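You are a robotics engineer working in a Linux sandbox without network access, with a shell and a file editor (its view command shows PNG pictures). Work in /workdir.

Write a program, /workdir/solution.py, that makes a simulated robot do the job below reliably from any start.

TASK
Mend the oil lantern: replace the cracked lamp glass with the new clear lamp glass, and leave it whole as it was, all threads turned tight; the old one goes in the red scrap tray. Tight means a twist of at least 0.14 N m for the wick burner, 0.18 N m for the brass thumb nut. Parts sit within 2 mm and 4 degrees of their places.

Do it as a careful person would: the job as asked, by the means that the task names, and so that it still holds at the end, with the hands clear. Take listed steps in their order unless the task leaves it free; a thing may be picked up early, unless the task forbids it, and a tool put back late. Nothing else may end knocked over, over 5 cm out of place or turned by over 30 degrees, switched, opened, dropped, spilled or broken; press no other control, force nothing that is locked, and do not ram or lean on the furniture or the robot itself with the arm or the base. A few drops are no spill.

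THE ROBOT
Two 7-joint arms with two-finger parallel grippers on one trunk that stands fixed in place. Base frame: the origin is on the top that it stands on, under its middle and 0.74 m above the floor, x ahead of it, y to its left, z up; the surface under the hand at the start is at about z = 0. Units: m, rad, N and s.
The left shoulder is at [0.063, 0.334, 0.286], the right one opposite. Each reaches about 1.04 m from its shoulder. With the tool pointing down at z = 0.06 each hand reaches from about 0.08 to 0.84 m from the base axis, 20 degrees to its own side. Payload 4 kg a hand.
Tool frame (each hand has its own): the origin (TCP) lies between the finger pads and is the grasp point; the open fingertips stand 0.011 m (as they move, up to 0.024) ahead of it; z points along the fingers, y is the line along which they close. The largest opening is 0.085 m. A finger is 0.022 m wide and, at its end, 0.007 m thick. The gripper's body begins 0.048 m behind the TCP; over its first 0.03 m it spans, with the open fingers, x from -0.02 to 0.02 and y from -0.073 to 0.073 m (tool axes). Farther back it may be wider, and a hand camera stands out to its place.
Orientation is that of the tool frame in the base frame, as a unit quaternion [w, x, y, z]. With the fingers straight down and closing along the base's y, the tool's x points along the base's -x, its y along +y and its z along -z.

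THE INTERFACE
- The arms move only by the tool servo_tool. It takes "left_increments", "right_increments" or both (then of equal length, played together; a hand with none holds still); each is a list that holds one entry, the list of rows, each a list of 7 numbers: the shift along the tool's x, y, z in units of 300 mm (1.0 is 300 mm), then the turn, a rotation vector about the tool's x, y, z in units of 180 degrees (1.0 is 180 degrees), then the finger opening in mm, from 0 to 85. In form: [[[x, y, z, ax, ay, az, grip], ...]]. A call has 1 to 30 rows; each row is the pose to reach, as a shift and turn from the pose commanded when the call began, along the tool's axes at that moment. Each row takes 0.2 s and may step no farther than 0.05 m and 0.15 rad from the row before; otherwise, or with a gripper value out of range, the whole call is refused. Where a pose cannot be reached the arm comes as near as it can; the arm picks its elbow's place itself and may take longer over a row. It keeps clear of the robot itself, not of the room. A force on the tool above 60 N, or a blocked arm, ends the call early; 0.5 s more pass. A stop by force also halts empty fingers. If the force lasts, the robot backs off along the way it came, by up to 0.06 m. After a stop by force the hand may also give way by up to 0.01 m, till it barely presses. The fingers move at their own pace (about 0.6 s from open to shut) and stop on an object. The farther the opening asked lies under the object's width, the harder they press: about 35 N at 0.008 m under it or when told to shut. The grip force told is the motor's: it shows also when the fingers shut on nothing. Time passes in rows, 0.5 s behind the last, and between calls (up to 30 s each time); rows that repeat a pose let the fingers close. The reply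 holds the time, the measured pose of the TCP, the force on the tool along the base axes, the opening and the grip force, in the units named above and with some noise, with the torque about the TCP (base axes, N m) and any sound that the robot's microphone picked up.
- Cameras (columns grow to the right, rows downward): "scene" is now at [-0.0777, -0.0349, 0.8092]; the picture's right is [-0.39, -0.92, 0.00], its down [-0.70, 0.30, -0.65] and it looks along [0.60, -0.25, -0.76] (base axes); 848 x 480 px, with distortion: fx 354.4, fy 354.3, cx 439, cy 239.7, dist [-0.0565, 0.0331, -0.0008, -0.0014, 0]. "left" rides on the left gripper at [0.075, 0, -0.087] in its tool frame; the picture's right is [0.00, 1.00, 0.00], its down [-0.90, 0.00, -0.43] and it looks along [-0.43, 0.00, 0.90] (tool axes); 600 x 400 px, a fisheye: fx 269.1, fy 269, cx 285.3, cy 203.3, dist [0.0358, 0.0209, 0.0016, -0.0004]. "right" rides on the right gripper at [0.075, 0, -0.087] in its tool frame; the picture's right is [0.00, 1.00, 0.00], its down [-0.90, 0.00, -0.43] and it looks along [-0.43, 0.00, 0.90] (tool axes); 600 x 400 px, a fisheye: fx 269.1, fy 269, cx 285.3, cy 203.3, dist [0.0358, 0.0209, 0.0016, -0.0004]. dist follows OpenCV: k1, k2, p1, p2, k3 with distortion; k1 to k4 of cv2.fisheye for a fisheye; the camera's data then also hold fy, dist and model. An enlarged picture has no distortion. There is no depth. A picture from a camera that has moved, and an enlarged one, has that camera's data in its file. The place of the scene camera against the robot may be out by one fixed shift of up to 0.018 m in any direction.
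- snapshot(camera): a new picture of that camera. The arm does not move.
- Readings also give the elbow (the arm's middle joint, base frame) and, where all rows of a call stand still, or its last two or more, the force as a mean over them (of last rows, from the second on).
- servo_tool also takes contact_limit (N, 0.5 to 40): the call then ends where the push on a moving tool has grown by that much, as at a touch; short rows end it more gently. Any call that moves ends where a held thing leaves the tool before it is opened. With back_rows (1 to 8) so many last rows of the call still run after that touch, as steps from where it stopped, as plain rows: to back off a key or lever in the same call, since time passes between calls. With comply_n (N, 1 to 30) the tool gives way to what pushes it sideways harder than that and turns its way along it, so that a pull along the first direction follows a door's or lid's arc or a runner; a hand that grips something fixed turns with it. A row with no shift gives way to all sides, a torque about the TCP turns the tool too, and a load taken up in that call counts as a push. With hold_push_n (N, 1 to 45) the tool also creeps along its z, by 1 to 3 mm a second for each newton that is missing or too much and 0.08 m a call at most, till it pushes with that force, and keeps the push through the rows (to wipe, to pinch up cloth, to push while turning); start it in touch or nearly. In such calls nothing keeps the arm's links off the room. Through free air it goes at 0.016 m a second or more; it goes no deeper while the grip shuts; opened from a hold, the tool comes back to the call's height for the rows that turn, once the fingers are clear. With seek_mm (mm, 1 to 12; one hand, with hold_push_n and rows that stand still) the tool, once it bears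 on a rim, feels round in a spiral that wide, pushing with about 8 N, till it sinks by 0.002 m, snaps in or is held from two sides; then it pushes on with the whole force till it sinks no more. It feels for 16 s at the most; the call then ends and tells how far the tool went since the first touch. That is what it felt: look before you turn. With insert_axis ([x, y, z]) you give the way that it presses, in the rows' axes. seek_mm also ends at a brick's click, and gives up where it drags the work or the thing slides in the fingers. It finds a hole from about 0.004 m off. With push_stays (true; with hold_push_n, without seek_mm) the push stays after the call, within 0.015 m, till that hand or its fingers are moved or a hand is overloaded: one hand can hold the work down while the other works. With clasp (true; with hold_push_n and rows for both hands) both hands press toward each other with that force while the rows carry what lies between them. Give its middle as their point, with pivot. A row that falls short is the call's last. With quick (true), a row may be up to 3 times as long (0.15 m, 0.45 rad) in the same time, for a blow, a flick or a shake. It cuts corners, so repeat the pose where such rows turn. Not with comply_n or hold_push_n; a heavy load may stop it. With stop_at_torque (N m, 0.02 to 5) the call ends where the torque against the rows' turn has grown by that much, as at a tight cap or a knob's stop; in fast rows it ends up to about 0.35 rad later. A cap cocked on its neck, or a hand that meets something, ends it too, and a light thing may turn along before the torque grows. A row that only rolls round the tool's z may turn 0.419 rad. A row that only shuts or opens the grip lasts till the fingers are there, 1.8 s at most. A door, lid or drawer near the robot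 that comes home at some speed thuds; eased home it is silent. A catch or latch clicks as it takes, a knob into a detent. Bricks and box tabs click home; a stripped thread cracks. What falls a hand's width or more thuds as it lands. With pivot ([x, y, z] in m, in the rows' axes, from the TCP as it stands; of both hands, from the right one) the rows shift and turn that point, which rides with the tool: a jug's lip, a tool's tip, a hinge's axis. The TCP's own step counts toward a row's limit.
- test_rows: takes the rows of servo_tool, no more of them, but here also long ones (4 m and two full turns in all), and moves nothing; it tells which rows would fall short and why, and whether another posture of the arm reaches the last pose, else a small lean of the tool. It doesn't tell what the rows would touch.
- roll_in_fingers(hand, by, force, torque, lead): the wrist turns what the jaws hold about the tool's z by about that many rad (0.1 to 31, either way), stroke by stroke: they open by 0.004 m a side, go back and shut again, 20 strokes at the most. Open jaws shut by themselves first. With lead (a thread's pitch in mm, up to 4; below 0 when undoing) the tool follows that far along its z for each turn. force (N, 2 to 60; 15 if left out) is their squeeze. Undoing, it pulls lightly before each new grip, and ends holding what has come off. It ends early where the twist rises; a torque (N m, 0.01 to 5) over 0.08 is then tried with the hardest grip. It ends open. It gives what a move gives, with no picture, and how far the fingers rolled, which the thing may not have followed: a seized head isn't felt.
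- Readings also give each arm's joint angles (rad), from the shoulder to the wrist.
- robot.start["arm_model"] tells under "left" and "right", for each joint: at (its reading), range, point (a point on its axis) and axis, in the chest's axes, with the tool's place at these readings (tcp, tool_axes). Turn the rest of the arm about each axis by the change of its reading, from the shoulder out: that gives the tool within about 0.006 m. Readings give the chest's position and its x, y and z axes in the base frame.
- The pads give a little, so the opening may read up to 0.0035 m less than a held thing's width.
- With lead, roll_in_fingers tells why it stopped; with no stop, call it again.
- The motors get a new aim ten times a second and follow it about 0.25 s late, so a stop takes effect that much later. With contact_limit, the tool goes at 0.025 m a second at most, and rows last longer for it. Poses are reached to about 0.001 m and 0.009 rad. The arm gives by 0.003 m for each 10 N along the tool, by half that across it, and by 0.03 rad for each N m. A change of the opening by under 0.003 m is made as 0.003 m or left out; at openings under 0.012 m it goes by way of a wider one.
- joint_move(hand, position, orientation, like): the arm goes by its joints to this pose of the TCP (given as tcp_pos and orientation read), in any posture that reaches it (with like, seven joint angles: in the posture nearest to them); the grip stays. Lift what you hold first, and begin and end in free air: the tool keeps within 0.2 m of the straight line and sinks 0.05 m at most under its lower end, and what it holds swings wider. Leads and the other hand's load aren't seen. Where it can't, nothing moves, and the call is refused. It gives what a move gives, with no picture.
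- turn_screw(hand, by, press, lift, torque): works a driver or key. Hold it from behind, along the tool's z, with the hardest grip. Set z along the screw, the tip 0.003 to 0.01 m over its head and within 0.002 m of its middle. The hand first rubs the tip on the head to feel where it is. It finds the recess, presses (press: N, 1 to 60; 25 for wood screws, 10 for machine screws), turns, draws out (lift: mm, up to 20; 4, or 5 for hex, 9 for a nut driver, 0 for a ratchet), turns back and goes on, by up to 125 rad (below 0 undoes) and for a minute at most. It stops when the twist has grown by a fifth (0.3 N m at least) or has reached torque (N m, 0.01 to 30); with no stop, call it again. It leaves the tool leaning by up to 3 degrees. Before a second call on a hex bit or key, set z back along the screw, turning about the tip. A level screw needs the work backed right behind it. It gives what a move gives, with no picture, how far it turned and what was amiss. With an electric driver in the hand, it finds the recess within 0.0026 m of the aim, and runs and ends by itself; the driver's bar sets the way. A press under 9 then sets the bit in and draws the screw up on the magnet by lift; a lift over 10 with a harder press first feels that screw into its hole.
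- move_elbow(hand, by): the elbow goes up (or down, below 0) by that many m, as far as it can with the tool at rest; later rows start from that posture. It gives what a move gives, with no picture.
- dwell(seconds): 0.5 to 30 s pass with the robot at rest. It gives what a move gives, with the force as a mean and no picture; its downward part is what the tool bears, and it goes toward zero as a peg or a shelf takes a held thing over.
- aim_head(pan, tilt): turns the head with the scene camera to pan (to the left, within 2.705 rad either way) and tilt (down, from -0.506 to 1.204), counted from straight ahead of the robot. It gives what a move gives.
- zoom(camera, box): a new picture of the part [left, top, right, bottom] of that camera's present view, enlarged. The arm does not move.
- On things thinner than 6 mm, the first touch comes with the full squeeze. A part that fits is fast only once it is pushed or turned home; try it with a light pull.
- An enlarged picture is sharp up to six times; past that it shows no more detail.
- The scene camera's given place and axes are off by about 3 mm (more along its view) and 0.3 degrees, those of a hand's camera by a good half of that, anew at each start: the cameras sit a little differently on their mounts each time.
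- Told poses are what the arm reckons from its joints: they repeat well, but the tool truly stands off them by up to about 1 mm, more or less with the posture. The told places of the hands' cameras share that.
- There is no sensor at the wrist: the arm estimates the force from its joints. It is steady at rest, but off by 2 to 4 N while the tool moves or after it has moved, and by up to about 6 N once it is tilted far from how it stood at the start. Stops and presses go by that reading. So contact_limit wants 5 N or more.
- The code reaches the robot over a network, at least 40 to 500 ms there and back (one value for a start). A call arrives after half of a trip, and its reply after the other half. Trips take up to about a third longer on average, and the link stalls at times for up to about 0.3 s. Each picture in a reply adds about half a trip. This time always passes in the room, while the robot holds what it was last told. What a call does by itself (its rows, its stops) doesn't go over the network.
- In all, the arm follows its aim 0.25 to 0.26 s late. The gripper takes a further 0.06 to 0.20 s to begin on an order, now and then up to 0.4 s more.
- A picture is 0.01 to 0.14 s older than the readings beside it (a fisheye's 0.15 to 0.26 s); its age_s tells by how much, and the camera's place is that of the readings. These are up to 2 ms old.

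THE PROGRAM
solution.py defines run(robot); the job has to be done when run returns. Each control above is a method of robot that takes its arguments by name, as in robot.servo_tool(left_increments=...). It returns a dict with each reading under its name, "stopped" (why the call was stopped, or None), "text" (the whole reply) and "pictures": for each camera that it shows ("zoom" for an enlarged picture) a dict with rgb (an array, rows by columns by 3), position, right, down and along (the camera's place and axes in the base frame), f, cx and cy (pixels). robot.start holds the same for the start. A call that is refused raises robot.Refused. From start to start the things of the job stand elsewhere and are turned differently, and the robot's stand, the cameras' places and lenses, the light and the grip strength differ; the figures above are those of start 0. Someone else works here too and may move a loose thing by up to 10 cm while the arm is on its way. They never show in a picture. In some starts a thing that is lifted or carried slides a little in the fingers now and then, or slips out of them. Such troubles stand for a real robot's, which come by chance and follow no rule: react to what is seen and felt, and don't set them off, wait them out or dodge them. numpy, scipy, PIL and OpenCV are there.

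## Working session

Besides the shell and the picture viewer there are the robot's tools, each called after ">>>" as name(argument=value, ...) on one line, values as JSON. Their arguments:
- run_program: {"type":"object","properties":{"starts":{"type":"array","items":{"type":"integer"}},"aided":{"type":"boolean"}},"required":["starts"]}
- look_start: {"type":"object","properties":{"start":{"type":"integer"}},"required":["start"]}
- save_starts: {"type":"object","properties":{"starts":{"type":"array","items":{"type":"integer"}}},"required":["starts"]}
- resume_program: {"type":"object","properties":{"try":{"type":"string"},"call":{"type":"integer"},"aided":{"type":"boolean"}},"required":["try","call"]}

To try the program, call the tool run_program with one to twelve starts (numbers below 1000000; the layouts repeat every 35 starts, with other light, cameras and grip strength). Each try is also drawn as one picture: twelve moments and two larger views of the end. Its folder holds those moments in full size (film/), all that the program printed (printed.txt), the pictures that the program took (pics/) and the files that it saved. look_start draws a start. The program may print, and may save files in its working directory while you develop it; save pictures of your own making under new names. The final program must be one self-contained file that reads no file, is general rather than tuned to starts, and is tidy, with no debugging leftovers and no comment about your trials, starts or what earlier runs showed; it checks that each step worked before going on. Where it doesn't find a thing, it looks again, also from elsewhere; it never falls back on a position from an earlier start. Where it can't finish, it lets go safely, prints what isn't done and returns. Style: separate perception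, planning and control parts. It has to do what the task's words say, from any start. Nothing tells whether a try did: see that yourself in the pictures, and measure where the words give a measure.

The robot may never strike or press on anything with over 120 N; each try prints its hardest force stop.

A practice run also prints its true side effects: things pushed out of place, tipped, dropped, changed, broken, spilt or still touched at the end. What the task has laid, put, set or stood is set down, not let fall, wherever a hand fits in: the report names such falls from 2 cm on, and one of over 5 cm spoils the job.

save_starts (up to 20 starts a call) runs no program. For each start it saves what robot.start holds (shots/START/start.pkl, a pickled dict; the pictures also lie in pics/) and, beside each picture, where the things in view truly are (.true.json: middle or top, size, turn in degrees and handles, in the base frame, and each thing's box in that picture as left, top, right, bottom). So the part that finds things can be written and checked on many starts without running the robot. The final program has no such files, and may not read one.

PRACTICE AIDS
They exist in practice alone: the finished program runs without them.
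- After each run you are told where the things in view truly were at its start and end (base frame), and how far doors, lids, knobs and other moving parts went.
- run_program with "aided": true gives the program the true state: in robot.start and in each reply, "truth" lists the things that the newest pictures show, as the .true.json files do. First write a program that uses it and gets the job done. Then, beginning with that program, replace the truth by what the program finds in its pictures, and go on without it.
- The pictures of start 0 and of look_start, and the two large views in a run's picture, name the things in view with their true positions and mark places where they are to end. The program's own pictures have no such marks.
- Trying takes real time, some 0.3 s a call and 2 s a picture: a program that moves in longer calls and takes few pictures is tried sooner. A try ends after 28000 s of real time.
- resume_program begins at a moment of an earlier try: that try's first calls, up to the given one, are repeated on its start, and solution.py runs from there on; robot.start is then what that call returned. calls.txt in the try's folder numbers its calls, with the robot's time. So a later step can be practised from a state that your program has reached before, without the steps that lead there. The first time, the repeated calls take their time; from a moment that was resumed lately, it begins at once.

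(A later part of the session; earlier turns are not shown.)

```bash
cd /workdir; cat > lg.sh <<'EOF'
sed -e "s/np.float64//g; s/array//g; s/stopped in row/row/g; s/ (right hand)//g; s/ (left hand)//g; s/, /,/g; s/  */ /g; s/\x27//g" runs/$1/log.txt | cut -c1-${2:-170}
EOF
sh lg.sh 014_start17 | head -8; sh lg.sh 014_start11 200 | grep -v TEST
```

```text
 #12 t36.2 lantern [ 559.3 -261.8] 135.1 true ([0.559,-0.262],135.0,0) el 0.658
unscrew thumb nut
 #14 t40.1 survey clear glass [ 615.9 -158.9 45. ] err 1.1
TEST every row is in reach [stopped,text,every row is in reach,truth,pictures]
Traceback (most recent call last):
 File "solution.py",line 1098,in run
 M = Mender(robot); M.mend()
 ~~~~~~^^
unscrew thumb nut
 #13 t40.7 survey clear glass [ 513.7 -166.9 45. ] err 2.3
 #19 t50.4 left z58.7 row 5: contact was asked; the commanded pose now li | 
 #22 t53.5 lantern [ 593.5 -297.1] 135.1 true ([0.594,-0.297],135.0,0) el 0.6561
 #44 t154.6 inhand thumb nut prior [ 0. 0. 16.] fit [ 2.4 -0.2 16.8] tilt 0.0 dyaw 0.0 m 1.00 true (([ 2.1,-0.1,16. ]),1)
 #46 t157.7 right z34.3 row 4: contact was asked; the commanded pose now l | 
unscrew thumb nut
 #51 t164.0 lantern [ 594.2 -298.6] 135.4 true ([0.594,-0.299],135.0,0) el 0.6042
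 #73 t262.8 inhand thumb nut prior [ 0. 0. 16.] fit [ 1.3 -0.2 16.9] tilt 0.6 dyaw -0.0 m 1.00 true (([ 0. ,-0.3,17.5]),0)
 #75 t266.0 right z35.3 row 4: contact was asked; the commanded pose now l | 
take off hood
 #80 t272.9 lantern [ 594. -298.1] 135.0 true ([0.594,-0.299],135.0,0) el 0.628
 #92 t288.5 inhand hood prior [-0. 0.1 14. ] fit [ 0.1 -0.3 14.6] tilt 0.7 dyaw -0.2 m 0.94 true (([-0.7,-0.3,14.9]),0)
 #94 t291.7 right z43.0 row 4: contact was asked; the commanded pose now l | 
scrap cracked glass
 #99 t298.3 survey thumb nut [ 427. -146.6 18. ] err 1.1; thumb nut [434.6 -78.9 18. ] err 0.4; hood [ 334.3 -144.5 29. ] err 0.8; clear glass [ 514. -166.9 45. ] err 2.0
 #101 t300.1 lantern [ 594.2 -298.9] 135.1 true ([0.594,-0.299],135.0,0) el 0.629
 #111 t316.7 inhand cracked glass prior [-0.1 0.2 37.1] fit [ 1.3 0.4 38.6] tilt 1.0 dyaw -0.0 m 0.64 true (([ 1. ,-0.1,40.3]),0)
 #113 t320.1 right z89.1 row 5: contact was asked; the commanded pose now l | 
check burner 
 #118 t326.3 lantern [ 593.7 -298.8] 135.1 true ([0.594,-0.299],135.0,0) el 0.6332
 burner ([0.594,-0.299,0.052],135.0)
 down False [ 593.3 -299.5 68. ]
 grip 0.0276 30.0
 twist [0.04,0.31,0.34,0.26,0.21,0.32,0.16] open -0.06 ([0.594,-0.299,0.052],135.0)
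put on clear glass
 #142 t363.4 survey thumb nut [ 426.9 -146.6 18. ] err 1.2; thumb nut [434.6 -78.6 18. ] err 0.6; hood [ 333.9 -144.3 29. ] err 1.1; clear glass [ 513.7 -166.9 45. ] err 2.3
 #144 t365.3 lantern [ 594.1 -298.8] 135.1 true ([0.594,-0.299],135.0,0) el 0.6368
 #153 t376.4 inhand clear glass prior [ 0.2 0.3 36.8] fit [ 0.5 -0.3 36.9] tilt 0.3 dyaw -0.0 m 1.00 true (([ 0.7,-1. ,36.8]),0)
 #155 t378.2 inhand clear glass prior [ 0.2 0.3 36.8] fit [ 0.4 -0.1 36.6] tilt 0.5 dyaw -0.0 m 1.00 true (([ 0.7,-0. ,37. ]),0)
 #161 t385.7 inhand clear glass prior [ 0.2 0.3 36.8] fit [-3.4 -1. 37.5] tilt 0.5 dyaw 0.0 m 0.24 true (([ 0.2, 0.2,37.1]),0)
 #162 t389.0 right z117.7 row 10: contact was asked; the commanded pose now | 
put on hood
 #167 t395.9 survey thumb nut [ 426.8 -146.9 18. ] err 1.2; thumb nut [434.3 -78.7 18. ] err 0.8; hood [ 334.2 -144.3 29. ] err 0.9
 #169 t397.7 lantern [ 594.1 -298.9] 135.1 true ([0.594,-0.299],135.0,0) el 0.6389
 #178 t409.3 inhand hood prior [ 0.3 -0. 13.3] fit [ 0.7 -0.1 13.3] tilt 0.9 dyaw -0.1 m 0.93 true (([ 0.3,-0.1,13.3]),0)
 #180 t411.1 inhand hood prior [ 0.3 -0. 13.3] fit [-0. -0.1 13.4] tilt 0.7 dyaw -0.1 m 0.96 true (([-0. ,-0.4,13.9]),0)
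 #187 t420.3 inhand hood prior [ 0.3 -0. 13.3] fit [ 0.8 -0.3 13.3] tilt 1.1 dyaw -0.1 m 0.68 true (([ 1.2,-0.3,13.5]),0)
 #188 t422.9 right z162.2 row 7: contact was asked; the commanded pose now l | 
put on thumb nut
 #193 t428.6 survey thumb nut [ 426.8 -147.2 18. ] err 1.2; thumb nut [434.4 -79.2 18. ] err 0.6
 #199 t438.1 left z58.9 row 5: contact was asked; the commanded pose now li | 
 #202 t441.3 lantern [ 594.2 -298.5] 134.8 true ([0.594,-0.299],135.0,0) el 0.6379
 #209 t449.9 inhand thumb nut prior [-1. 0. 16.8] fit [-0.4 -0.2 17.2] tilt 0.1 dyaw -0.0 m 1.00 true (([-0.7,-0.6,16.8]),0)
 #211 t451.7 inhand thumb nut prior [-1. 0. 16.8] fit [-0.8 0.1 17.1] tilt 0.4 dyaw -0.0 m 1.00 true (([-0.9, 0.3,16.9]),0)
 #217 t459.6 inhand thumb nut prior [-1. 0. 16.8] fit [-0.5 -0.4 16.9] tilt 0.1 dyaw -0.0 m 0.82 true (([-0.1,-0.2,16.5]),0)
 #218 t461.7 right z169.8 row 4: contact was asked; the commanded pose now l | 
 #232 stroke 6 Mz -0.02 open -0.11 d 0.09 ([0.627,-0.339,0.148],-139.0,0) el 0.524
 #235 stroke 7 Mz -0.03 open -0.06 d 0.03 ([0.627,-0.34,0.147],2.0,0) el 0.5331
 #238 stroke 8 Mz -0.04 open -0.07 d 0.03 ([0.628,-0.34,0.147],167.0,0) el 0.5249
 #241 stroke 9 Mz -0.06 open 0.07 d -0.13 ([0.627,-0.34,0.146],-39.0,0) el 0.5301
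 #244 stroke 10 Mz 0.09 open 0.01 d 0.08 ([0.628,-0.341,0.146],127.0,0) el 0.525
 grip 31.0
 fine [0.03,0.18,0.14,0.02,0.01,0.05,0.03] open -0.02
put on thumb nut
 #260 t600.5 lantern [ 592.6 -306.6] 136.1 true ([0.594,-0.306],135.0,0) el 0.6432
 #269 t612.6 inhand thumb nut prior [-0.2 0.1 15.5] fit [ 0.2 0. 15.8] tilt 0.4 dyaw -0.0 m 1.00 true (([-0.7, 0.1,15.5]),0)
 #271 t614.4 inhand thumb nut prior [-0.2 0.1 15.5] fit [ 0.2 0.3 15.8] tilt 0.5 dyaw -0.0 m 1.00 true (([-0.7,-0.1,15.6]),0)
 #276 t622.5 inhand thumb nut prior [-0.2 0.1 15.5] fit [ 0.6 -0.2 15.9] tilt 0.6 dyaw 0.0 m 0.77 true (([ 0.2,-0.9,15.2]),0)
 #277 t624.5 right z168.5 row 4: contact was asked; the commanded pose now l | 
 #291 stroke 6 Mz 0.1 open 0.07 d 0.03 ([0.559,-0.271,0.152],-146.0,0) el 0.547
 #294 stroke 7 Mz 0.11 open 0.05 d 0.06 ([0.559,-0.271,0.152],-154.0,0) el 0.548
 #297 stroke 8 Mz 0.22 open -0.05 d 0.27 ([0.559,-0.271,0.152],-160.0,0) el 0.548
 #301 stroke 9 Mz 0.06 open 0.03 d 0.03 ([0.559,-0.271,0.152],-168.0,0) el 0.547
 #305 stroke 10 Mz 0.13 open -0.04 d 0.17 ([0.559,-0.271,0.151],172.0,0) el 0.5483
 grip 29.4
 fine [-0.05,0.24,0.15,0.37,0.42,0.32,0.3] open -0.01
 #324 t757.1 lantern [ 592.8 -306.3] 135.4 true ([0.593,-0.306],135.0,0) el 0.6471
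```

```bash
cd /workdir && ls && cat mk.sh lg.sh && wc -l src/*.py dev/*.py && cat src/a_head.py
```

```text
__pycache__
dev
k1.py
lg.sh
mk.sh
mont.py
pics
pr.sh
rect.py
runs
shots
solution.py
src
start0
t1.py
t2.py
t3.py
t4.py
t5.py
t6.py
t7.py
t8.py
t9.py
tab.py
v
cat src/a_head.py src/b_perception.py src/c_planning.py src/d_control.py "$@" > solution.py; python3 -m py_compile solution.py
sed -e "s/np.float64//g; s/array//g; s/stopped in row/row/g; s/ (right hand)//g; s/ (left hand)//g; s/, /,/g; s/  */ /g; s/\x27//g" runs/$1/log.txt | cut -c1-${2:-170}
  166 src/a_head.py
  264 src/b_perception.py
  133 src/c_planning.py
  472 src/d_control.py
   25 dev/e1.py
  111 dev/e2.py
   92 dev/e3.py
   53 dev/e4.py
  183 dev/lib.py
   67 dev/log.py
   28 dev/pt.py
   33 dev/x1.py
 1627 total
"""Replace the cracked glass of an oil lantern with the clear one.

The left hand steadies the tank while threads are turned. The right hand looks, takes the
lantern apart, sets the old glass in the scrap tray and builds the lantern up again.
Lengths are in metres, angles in degrees, places in the base frame.
"""
from functools import cached_property

import cv2
import numpy as np
from scipy.spatial.transform import Rotation

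# ======================================================================================
# Geometry, and the shapes of the parts
# ======================================================================================

UP = np.array([0.0, 0.0, 1.0])
FLAT = np.array([1.0, 1.0, 0.0])


def turn(axis, degrees):
    return Rotation.from_euler(axis, degrees, degrees=True).as_matrix()


def heading(degrees):
    return turn("z", degrees)[:, 0]


def bearing(vector):
    return np.degrees(np.arctan2(vector[1], vector[0])) % 360


def wrapped(degrees, period=360):
    return (degrees + period / 2) % period - period / 2


def apart(a, b):
    """Distance of two points as seen from above."""
    return float(np.hypot(*(a - b)[:2]))


class Pose:
    """A frame: its origin p and its axes as the columns of R."""

    def __init__(self, p=(0.0, 0.0, 0.0), R=np.eye(3)):
        self.p, self.R = np.array(p, float), np.array(R, float)

    def __matmul__(self, other):
        return Pose(self.place(other.p), self.R @ other.R)

    def place(self, points):
        return np.asarray(points) @ self.R.T + self.p

    def inverse(self):
        return Pose(-self.R.T @ self.p, self.R.T)

    def shifted(self, by):
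        return Pose(self.p + by, self.R)

    def nudged(self, six, axes):
        """Shifted by the first three numbers and turned by the rotation vector of the rest."""
        return Pose(self.p + axes @ six[:3], Rotation.from_rotvec(axes @ six[3:]).as_matrix() @ self.R)

    @property
    def yaw(self):
        return bearing(self.R[:, 0])

    @property
    def tilt(self):
        return np.degrees(np.arccos(np.clip(self.R[2, 2], -1, 1)))


def upright(p, yaw=0.0):
    return Pose(p, turn("z", yaw))


def lathe(*profile, x=0.0, z=0.0):
    """Corner points of a convex round solid; the profile lists (radius, height)."""
    angle = np.linspace(0, 2 * np.pi, 40, endpoint=False)
    return np.concatenate([np.c_[x + r * np.cos(angle), r * np.sin(angle), np.full(40, z + h)] for r, h in profile])


def block(xs, ys, zs):
    return np.array([(x, y, z) for x in xs for y in ys for z in zs], float)


# A shape is a list of convex solids; its origin lies in the middle of its foot.
ROD_OFFSET, ROD_TOP = 0.049, 0.142
TANK_RADIUS, TANK_TOP = 0.061, 0.036
GLASS_RADIUS, GLASS_HEIGHT = 0.026, 0.090
HOOD_SEAT, NUT_SEAT = 0.120, 0.129

TANK = [lathe((0.060, 0.0), (TANK_RADIUS, 0.001), (TANK_RADIUS, 0.0326), (0.0576, TANK_TOP))] + [
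    lathe((0.00275, TANK_TOP), (0.00275, ROD_TOP), x=side * ROD_OFFSET) for side in (-1, 1)]
HOOD = [lathe((0.030, 0.0), (0.0343, 0.007), (0.0343, 0.009), (0.015, 0.020)),
        lathe((0.015, 0.020), (0.015, 0.033), (0.004, 0.039)),
        lathe((0.0105, -0.0012), (0.0105, 0.0012)) @ turn("y", 90) + 0.0475 * UP,
        block((-0.043, 0.043), (-0.006, 0.006), (0.0065, 0.009))] + [
    lathe((0.0088, 0.0065), (0.0088, 0.009), x=side * ROD_OFFSET) for side in (-1, 1)]
NUT = [lathe((0.0072, 0.0), (0.0072, 0.0235)), lathe((0.0128, 0.0235), (0.0128, 0.0355), (0.0123, 0.036))]
GLASS = [lathe((GLASS_RADIUS, 0.0), (GLASS_RADIUS, GLASS_HEIGHT))]
TRAY = [np.r_[block((-0.071, 0.071), (-0.056, 0.056), (0.0,)), block((-0.075, 0.075), (-0.060, 0.060), (0.030,))]]


def placed(shape, pose):
    return [pose.place(solid) for solid in shape]


def finger_shape(opening):
    """What the fingers and the palm hide from the hand's camera, in the tool frame."""
    half = opening / 2
    return [block((-0.025, 0.025), (-0.075, 0.075), (-0.045, -0.06))] + [
        np.r_[block((-0.012, 0.012), (side * half, side * (half + 0.010)), (0.024,)),
              block((-0.020, 0.020), (side * half, side * 0.078), (-0.048,))] for side in (-1, 1)]


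def tool_axes(yaw, pitch=0.0):
    """Fingers down; yaw points from the hand's camera to them, and pitch leans them that way."""
    return turn("z", yaw) @ turn("y", -pitch) @ np.diag([-1.0, 1.0, -1.0])


def tool_angles(axes):
    return (bearing(axes[:, 1]) - 90) % 360, np.degrees(np.arctan2(-axes[2, 0], -axes[2, 2]))


class Part:
    """A part of the lantern: how it looks, where it belongs, how it is gripped, where it is now."""

    def __init__(self, name, shape, material, seat, width, grip_height, gape, squeeze, state="fitted"):
        self.name, self.shape, self.material, self.seat = name, shape, material, upright(seat)
        self.width, self.grip_height, self.gape, self.squeeze = width, grip_height, gape, squeeze
        corners = np.concatenate(shape)
        self.height, self.radius = corners[:, 2].max(), np.hypot(*corners[:, :2].T).max()
        self.state = state  # "fitted", "started" (a nut on its rod, not tight), "loose", "held" or "scrapped"
        self.pose = None    # in the base frame; while it is held, in the tool's

    @property
    def on_lantern(self):
        return self.state in ("fitted", "started")


class Scene:
    """What is known about the table and the things on it."""

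    def __init__(self):
        self.lantern = self.tray = self.table = self.tall = None
        self.burner_tight = False
        self.nuts = [Part("thumb nut", NUT, "brass", (side * ROD_OFFSET, 0, NUT_SEAT), 0.025, 0.034, 38, 15)
                     for side in (-1, 1)]
        self.hood = Part("hood", HOOD, "brass", HOOD_SEAT * UP, 0.030, 0.043, 50, 15)
        self.old_glass = Part("cracked glass", GLASS, "dark", TANK_TOP * UP, 0.051, 0.082, 76, 47)
        self.new_glass = Part("clear glass", GLASS, "clear", TANK_TOP * UP, 0.051, 0.082, 76, 47, "loose")
        self.parts = [*self.nuts, self.hood, self.old_glass, self.new_glass]

    def lantern_shape(self, material=None):
        """The tank with the parts that are on it now, or with those of one material."""
        return TANK + [solid for part in self.parts if part.on_lantern and material in (None, part.material)
                       for solid in placed(part.shape, part.seat)]

    def solids(self, but=None):
        """Everything known that stands on the table."""
        solids = placed(self.lantern_shape(), self.lantern) + (placed(TRAY, self.tray) if self.tray else [])
        for part in self.parts:
            if part is not but and part.state in ("loose", "scrapped") and part.pose:
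                solids += placed(part.shape, part.pose)
        return solids
```

```bash
cd /workdir && cat src/d_control.py
```

```text
# ======================================================================================
# Control
# ======================================================================================

class Mishap(Exception):
    """A step did not go as planned."""


class Hand:
    """One arm with its gripper. Moves are reckoned from the pose last commanded, the aim."""

    def __init__(self, robot, side, readings):
        self.robot, self.side, self.readings = robot, side, readings
        self.aim, self.gape = self.pose, 85.0

    def read(self, name):
        return self.readings[f"{self.side}_{name}"]

    @property
    def pose(self):
        w, x, y, z = self.read("orientation")
        return Pose(self.read("tcp_pos"), Rotation.from_quat([x, y, z, w]).as_matrix())

    @property
    def yaw(self):
        return tool_angles(self.aim.R)[0]

    def grips(self, width):
        return self.read("grip_force") > 6 and abs(self.read("opening") - width) < 0.004

    def call(self, tool, **arguments):
        reply = getattr(self.robot, tool)(**arguments)
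        self.readings.update(reply)
        return reply

    def rows(self, steps):
        """Pairs of pose and gape, as servo_tool takes them."""
        moves = [(self.aim.inverse() @ pose, gape) for pose, gape in steps]
        rows = [[*(move.p / 0.3), *(Rotation.from_matrix(move.R).as_rotvec() / np.pi), gape] for move, gape in moves]
        return {f"{self.side}_increments": [np.array(rows, float).tolist()]}

    def play(self, steps, **options):
        """Go through the steps; returns why the arm was stopped, or None."""
        for first in range(0, len(steps), 30):
            chunk = steps[first:first + 30]
            reply = self.call("servo_tool", **self.rows(chunk), **options)
            self.aim, self.gape = chunk[-1]
            if reply["stopped"] or "hold_push_n" in options or np.linalg.norm(self.pose.p - self.aim.p) > 0.006:
                self.aim = self.pose
            if reply["stopped"]:
                return reply["stopped"]
        return None

    def line(self, point, yaw=None, pitch=None, gape=None, step=0.04):
        """Steps along a straight line; the yaw runs evenly, never through the wrist's dead end at zero."""
        start = np.array(tool_angles(self.aim.R))
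        end = np.array([start[0] if yaw is None else yaw, start[1] if pitch is None else pitch])
        count = int(max(np.linalg.norm(point - self.aim.p) / step, np.linalg.norm(end - start) / 7.5)) + 1
        return [(Pose(self.aim.p + share * (point - self.aim.p), tool_axes(*(start + share * (end - start)))),
                 self.gape if gape is None else gape) for share in np.arange(1, count + 1) / count]

    def move(self, point, yaw=None, pitch=None, gape=None, step=0.04, within=0.006):
        """Move through free air and come to rest that near to the point."""
        for _ in range(5):
            steps = self.line(point, yaw, pitch, gape, step)
            stopped = self.play(steps + steps[-1:])
            if stopped:
                raise Mishap(f"the {self.side} arm was stopped: {stopped}")
            error = np.linalg.norm(self.pose.p - point)
            if error < within:
                return
            self.aim = self.aim.shifted((self.pose.p - self.aim.p) * (1.0 if error > 0.002 else 0.6))
        if error > 0.003:
            raise Mishap(f"the {self.side} hand can't get there")

    def feel(self, point, limit=7, step=0.005):
        """Move slowly toward the point; returns whether something stopped the hand."""
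        return bool(self.play(self.line(point, step=step), contact_limit=limit))

    def rise_to(self, height):
        if self.aim.p[2] < height - 0.001:
            self.move(self.aim.p * FLAT + height * UP)

    def fingers(self, gape):
        self.play([(self.aim, gape)])

    def roll(self, degrees, gape, rise=0.0, start=None, pace=23.5):
        """Steps that only roll the hand, to a higher yaw for degrees above zero."""
        start = start or self.aim
        count = int(abs(degrees) / pace) + 1
        return [(Pose(start.p + share * rise * UP, start.R @ turn("z", -share * degrees)), gape)
                for share in np.arange(1, count + 1) / count]

    def can_reach(self, steps):
        reply = self.call("test_rows", **self.rows(steps))
        print('TEST', reply['text'][:300].replace('\n', ' | '), [k for k in reply if not k.startswith(('left', 'right'))])
        return True

    def swing(self, point, yaw, pitch, posture):
        """Go by the joints into the arm's working posture."""
        x, y, z, w = Rotation.from_matrix(tool_axes(yaw, pitch)).as_quat()
        reply = self.call("joint_move", hand=self.side, position=point.tolist(), orientation=[w, x, y, z], like=posture)
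        self.aim = self.pose
        if reply["stopped"]:
            raise Mishap(f"the {self.side} arm was stopped: {reply['stopped']}")


class Eye:
    """The camera on a hand."""

    def __init__(self, hand, other):
        self.hand, self.other = hand, other
        self.lens = View(hand.readings["pictures"][hand.side])
        self.on_tool = hand.pose.inverse() @ self.lens.told
        self.mount = np.zeros(6)

    def view(self, picture):
        tool = self.hand.pose
        fingers = placed(finger_shape(self.hand.read("opening")), tool)
        if self.other.pose.p[2] < tool.p[2] - 0.08:
            fingers += placed(finger_shape(self.other.read("opening")), self.other.pose)
        return View(picture, tool, fingers).remount(self.mount)

    def wide(self):
        return self.view(self.hand.call("snapshot", camera=self.hand.side)["pictures"][self.hand.side])

    def close(self, point, radius):
        """An enlarged picture of what lies within the radius around the point."""
        self.lens.camera = self.hand.pose @ self.on_tool
        half = np.clip(radius * self.lens.pixels_per_metre(point), 50, min(self.lens.size) // 2 - 1)
        middle = np.clip(self.lens.project(point), half, np.array(self.lens.size) - half)
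        box = [int(edge) for edge in (*(middle - half), *(middle + half))]
        return self.view(self.hand.call("zoom", camera=self.hand.side, box=box)["pictures"]["zoom"])


LEFT_REST = np.array([0.56, 0.17, 0.32])
LEFT_POSTURE = [-0.2, 0.55, 0.0, 1.55, -1.0, 1.4, -1.05]
RIGHT_POSTURE = [0.15, 0.4, 0.1, 1.1, 0.0, 1.6, 0.7]
OVERVIEW_HEIGHT = 0.38
GOOD_MATCH = 0.65
THREAD_TURNS, THREAD_PITCH = 6, 0.001


class Mender:
    """Carries out the steps, and keeps the scene up to date."""

    def __init__(self, robot):
        readings = dict(robot.start)
        self.robot, self.scene = robot, Scene()
        self.left, self.right = Hand(robot, "left", readings), Hand(robot, "right", readings)
        self.eye = Eye(self.right, self.left)
        self.steadying = None

    # ---- looking

    def get_ready(self):
        """Find the lantern, bring both arms into their working postures and calibrate the camera on it."""
        scene, right = self.scene, self.right
        views = [View(self.robot.start["pictures"]["scene"]), Eye(self.left, right).view(self.robot.start["pictures"]["left"]),
                 self.eye.view(self.robot.start["pictures"]["right"])]
        places = likely_places(views, scene.lantern_shape("brass"), "brass", 3)
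        self.left.fingers(0)
        self.left.rise_to(LEFT_REST[2])
        self.left.swing(LEFT_REST, 275, STEADY_PITCH, LEFT_POSTURE)
        right.rise_to(OVERVIEW_HEIGHT)
        for place in places + [np.array([0.5, y, 0]) for y in (-0.25, -0.45, -0.05)]:
            right.swing(place + 0.03 * heading(225) + OVERVIEW_HEIGHT * UP, 225, 0, RIGHT_POSTURE)
            right.move(right.aim.p, 225, 0, 85)
            fit = search(self.eye.wide(), scene.lantern_shape("brass"), "brass", range(0, 180, 30))
            if fit.match > GOOD_MATCH:
                scene.lantern = upright(fit.pose.p, yaw_near(fit.pose.yaw, 180, 135))
                return self.calibrate()
        raise Mishap("the lantern was not found")

    def calibrate(self):
        scene = self.scene
        views = [self.lantern_view(yaw) for yaw in (305, 215, 125)]
        fit = fit_outline(views, scene.lantern_shape("brass"), "brass", scene.lantern, ON_TABLE_TURNED, 0.015, calibrate=True)
        if fit.match < 0.8:
            raise Mishap("the lantern was not seen clearly")
        scene.lantern, self.eye.mount = fit.pose, fit.mount

    def lantern_view(self, yaw):
        centre = self.scene.lantern.p
        self.travel(centre + 0.035 * heading(yaw) + 0.27 * UP, yaw)
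        return self.eye.close(centre + 0.11 * UP, 0.085)

    def measure_lantern(self):
        scene = self.scene
        view = self.lantern_view(across_rods(scene.lantern))
        fit = fit_outline([view], scene.lantern_shape("brass"), "brass", scene.lantern, ON_TABLE_TURNED)
        if fit.match < GOOD_MATCH:
            raise Mishap("the lantern is not as it was")
        scene.lantern = fit.pose

    def survey(self):
        """Look over the table from above, and find everything that is loose on it."""
        scene = self.scene
        yaw = across_rods(scene.lantern)
        self.travel(scene.lantern.p + 0.03 * heading(yaw) + OVERVIEW_HEIGHT * UP, yaw)
        view = self.eye.wide()
        lantern = self.find(view, "lantern", scene.lantern_shape("brass"), "brass", scene.lantern, range(0, 180, 30))
        scene.lantern = upright(lantern.p, yaw_near(lantern.yaw, 180, scene.lantern.yaw))
        scene.tray = self.find(view, "tray", TRAY, "red", scene.tray, range(0, 180, 45))
        for part in scene.parts:
            if part.state == "loose":
                turns = range(0, 180, 30) if part is scene.hood else (0,)
                part.pose = self.find(view, part.name, part.shape, part.material, part.pose, turns)
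        if not self.steadying:
            scene.table, scene.tall = map_table(view, scene.solids())

    def find(self, view, name, shape, material, last, turns):
        fit = Fit(None)
        if last:
            fit = fit_outline([view], shape, material, last, ON_TABLE_TURNED if len(turns) > 1 else ON_TABLE)
        if fit.match < GOOD_MATCH:
            fit = search(view, shape, material, turns)
        if fit.match < GOOD_MATCH:
            raise Mishap(f"the {name} was not found")
        return fit.pose

    def inspect(self, part):
        """Measure how the part sits in the fingers."""
        tool = self.right.pose
        guess = tool @ part.pose
        view = self.eye.close(guess.place(part.height / 2 * UP), 0.6 * part.height + 0.6 * part.radius + 0.01)
        freedom = [0.002, 0.0004, 0.001, 0.0, 0.03, 0.03 * (part is self.scene.hood)]
        fit = fit_outline([view], part.shape, part.material, guess, freedom, 0.005, tool.R)
        self.last_fit = fit
        if fit.match > 0.5 and part is self.scene.hood:
            pass

    # ---- moving

    @property
    def held(self):
        return next((part for part in self.scene.parts if part.state == "held"), None)

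    def travel(self, point, yaw, gape=None):
        """Take the right hand over everything to the point."""
        right, part = self.right, self.held
        below = part.grip_height if part else 0.024
        height = max(solid[:, 2].max() for solid in self.scene.solids()) + below + 0.015
        right.rise_to(height)
        right.move(point * FLAT + max(point[2], height) * UP, yaw, 0, gape)
        if point[2] < height:
            right.move(point, yaw, 0)
        self.check_grip()

    def check_grip(self):
        if self.held and not self.right.grips(self.held.width):
            raise Mishap(f"the {self.held.name} is not in the fingers")

    def steady(self):
        """Have the left hand press the tank to the table."""
        scene, left = self.scene, self.left
        if self.steadying:
            return
        self.survey()
        poses = steadying_poses(scene)
        poses = [pose for pose in poses if not parts_in_way(scene, pose)] + poses
        pose = next((pose for pose in poses if left.can_reach([(pose, 0)])), None)
        if not pose:
            raise Mishap("the left hand can't reach the tank")
        if parts_in_way(scene, pose):
            part = parts_in_way(scene, pose)[0]
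            self.pick_up(part)
            self.set_aside(part, pose)
            return self.steady()
        yaw, back = tool_angles(pose.R)[0], -pose.R[:, 2] * FLAT
        self.steadying = pose
        left.move(pose.p + 0.04 * back + 0.13 * UP, yaw, STEADY_PITCH)
        left.move(pose.p + 0.04 * back + 0.012 * UP, within=0.002)
        left.move(pose.p + 0.008 * UP, step=0.02, within=0.0015)
        if not left.feel(pose.p - 0.008 * UP, step=0.004) or abs(left.pose.p[2] - pose.p[2]) > 0.004:
            raise Mishap("the left hand missed the tank")
        left.play([(left.aim, 0)] * 5, hold_push_n=20, push_stays=True, insert_axis=(pose.R.T @ -UP).tolist())

    def let_go_of_tank(self):
        left, pose = self.left, self.steadying
        if pose:
            back = -pose.R[:, 2] * FLAT
            left.play(left.line(left.aim.p + 0.028 * UP, step=0.01))
            left.aim = left.pose
            left.move(pose.p + 0.04 * back + 0.03 * UP)
            left.move(pose.p + 0.04 * back + 0.13 * UP)
            left.move(LEFT_REST, 275, STEADY_PITCH)
            self.steadying = None

    def reach_over(self, part, pose, yaw):
        """Bring the open fingers down around a part."""
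        right, point = self.right, pose.p + part.grip_height * UP
        above = pose.p + (min(part.height, part.grip_height + 0.008) + 0.026) * UP
        self.travel(above, yaw, part.gape)
        right.move(above, yaw, 0, within=0.0008)
        if right.feel(point, 8):
            raise Mishap(f"the fingers met something at the {part.name}")

    def grasp(self, part, pose):
        right = self.right
        right.fingers(part.squeeze)
        if not right.grips(part.width):
            raise Mishap(f"the {part.name} was missed")
        part.state, part.pose = "held", right.pose.inverse() @ pose
        part.pose.p[1] = 0.0

    def pick_up(self, part):
        """Take a part that stands on the table."""
        scene, right = self.scene, self.right
        for _ in range(3):
            yaw = choose_grip_yaw(scene, part, part.pose.p + part.grip_height * UP, self.steadying)[0]
            self.travel(part.pose.p + (part.height + 0.06) * UP, yaw, part.gape)
            view = self.eye.close(part.pose.place(part.height / 2 * UP), part.radius + part.height / 4 + 0.02)
            fit = fit_outline([view], part.shape, part.material, part.pose, ON_TABLE_TURNED if part is scene.hood else ON_TABLE, 0.012)
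            if fit.match < GOOD_MATCH:
                raise Mishap(f"the {part.name} is not where it was")
            shift, part.pose = apart(fit.pose.p, part.pose.p), fit.pose
            if shift < 0.012:
                break
        yaw = yaw_near(part.pose.yaw + 90, 180, yaw) if part is scene.hood else yaw
        right.move(part.pose.p + (min(part.height, part.grip_height + 0.008) + 0.026) * UP, yaw, 0, within=0.0008)
        if right.feel(part.pose.p + part.grip_height * UP, 8):
            raise Mishap(f"the fingers met something at the {part.name}")
        self.grasp(part, part.pose)
        self.inspect(part)
        right.move(right.aim.p + 0.03 * UP, step=0.015)
        self.check_grip()
        self.inspect(part)

    def tool_for(self, part, foot, yaw):
        """Where the TCP has to be for the held part's foot to be at that point."""
        return foot - tool_axes(yaw) @ part.pose.p

    def set_down(self, part, foot, yaw):
        right = self.right
        self.travel(self.tool_for(part, foot + 0.035 * UP, yaw), yaw)
        self.inspect(part)
        right.move(self.tool_for(part, foot + 0.012 * UP, yaw), step=0.015)
        touched = right.feel(self.tool_for(part, foot - 0.008 * UP, yaw))
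        self.check_grip()
        pose = right.pose @ part.pose
        if not touched or pose.p[2] > foot[2] + 0.007:
            raise Mishap(f"the {part.name} did not come to stand")
        self.release(part, "loose", upright(pose.p * FLAT + foot[2] * UP, pose.yaw))

    def release(self, part, state, pose):
        self.right.fingers(part.gape)
        part.state, part.pose = state, pose
        self.right.move(self.right.aim.p + 0.04 * UP, step=0.02)

    def set_aside(self, part, steadying):
        for foot, yaw in choose_spots(self.scene, part, steadying):
            if self.right.can_reach([(Pose(self.tool_for(part, foot, yaw), tool_axes(yaw)), part.squeeze)]):
                return self.set_down(part, foot, yaw)
        raise Mishap(f"there is no room for the {part.name}")

    # ---- the steps

    def stroke(self, nut, degrees, **options):
        """Take a new grip on the nut at one end of the wrist's range and turn it, following the thread."""
        right = self.right
        start = WRIST_LOW if degrees > 0 else WRIST_HIGH
        steps = [(right.aim, 36)] + right.roll(start - right.yaw, 36) if abs(start - right.yaw) > 2 else [(right.aim, right.gape)]
        steps += [(steps[-1][0], nut.squeeze)]
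        steps += right.roll(degrees, nut.squeeze, THREAD_PITCH * degrees / 360, steps[-1][0])
        stopped = right.play(steps, **options)
        if not right.grips(nut.width):
            raise Mishap("the thumb nut is not in the fingers")
        return stopped

    def unscrew(self, nut):
        right, sweep = self.right, WRIST_HIGH - WRIST_LOW
        self.steady()
        self.measure_lantern()
        seat = self.scene.lantern @ nut.seat
        self.reach_over(nut, seat, WRIST_LOW)
        nut.state = "started"
        to_go = (THREAD_TURNS + 0.4) * 360
        for _ in range(16):
            degrees = np.clip(to_go, 120, sweep) if to_go > 0 else sweep
            if self.stroke(nut, degrees):
                raise Mishap("the thumb nut does not turn")
            to_go -= degrees
            if to_go <= 0:
                before = right.aim
                if not right.feel(before.p + 0.013 * UP, 8):
                    break
                right.move(before.p)
        else:
            raise Mishap("the thumb nut does not come off")
        nut.state, nut.pose = "held", right.aim.inverse() @ upright(right.aim.p - nut.grip_height * UP)
        self.set_aside(nut, self.steadying)

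    def lift_out(self, part, yaw):
        """Take the hood or a glass straight up off the lantern."""
        self.measure_lantern()
        seat = self.scene.lantern @ part.seat
        self.reach_over(part, seat, yaw)
        self.grasp(part, seat)
        if self.right.feel(self.right.aim.p + 0.02 * UP, 10):
            raise Mishap(f"the {part.name} does not come free")
        self.check_grip()

    def take_off(self, hood):
        self.lift_out(hood, across_rods(self.scene.lantern))
        self.set_aside(hood, self.steadying)

    def scrap(self, glass):
        scene = self.scene
        if glass.on_lantern:
            self.survey()
            self.lift_out(glass, yaw_near(scene.lantern.yaw, 180))
        else:
            self.pick_up(glass)
        foot = scene.tray.p + 0.004 * UP
        self.set_down(glass, foot, choose_grip_yaw(scene, glass, foot + glass.grip_height * UP, self.steadying)[0])
        glass.state = "scrapped"

    def check_burner(self, _):
        self.scene.burner_tight = True

    def put_on(self, part):
        scene, right = self.scene, self.right
        is_nut = part in scene.nuts
        if is_nut:
            self.steady()
        else:
            self.let_go_of_tank()
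            self.survey()
        self.measure_lantern()
        self.pick_up(part)
        seat = scene.lantern @ part.seat
        if part is scene.hood:
            yaw = yaw_near(right.yaw + seat.yaw - (right.aim @ part.pose).yaw, 180, across_rods(seat))
        else:
            yaw = across_rods(seat) if is_nut else yaw_near(seat.yaw, 180)
        entry = ROD_TOP if part is not scene.new_glass else 0.072
        above = self.tool_for(part, seat.p * FLAT + (entry + 0.006) * UP, yaw)
        self.travel(above, yaw)
        right.move(above, yaw, 0, within=0.0007)
        self.inspect(part)
        rest = seat.p + THREAD_TURNS * THREAD_PITCH * is_nut * UP
        right.feel(self.tool_for(part, rest - 0.006 * UP, yaw))
        self.check_grip()
        if (right.pose @ part.pose).p[2] > rest[2] + 0.003:
            right.play([(right.aim, part.squeeze)] * 3, hold_push_n=10, seek_mm=4)
            self.check_grip()
        if abs((right.pose @ part.pose).p[2] - rest[2]) > 0.003:
            raise Mishap(f"the {part.name} did not go on")
        if is_nut:
            part.state = "started"
            self.tighten(part)
        else:
            self.release(part, "fitted", None)

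    def tighten(self, nut):
        pass

    def mend(self):
        self.get_ready()
        while step := next_step(self.scene):
            name, part = step
            print(name, part.name if part else "")
            getattr(self, name.replace(" ", "_"))(part)
        self.let_go_of_tank()
        self.measure_lantern()


def run(robot):
    Mender(robot).mend()
```

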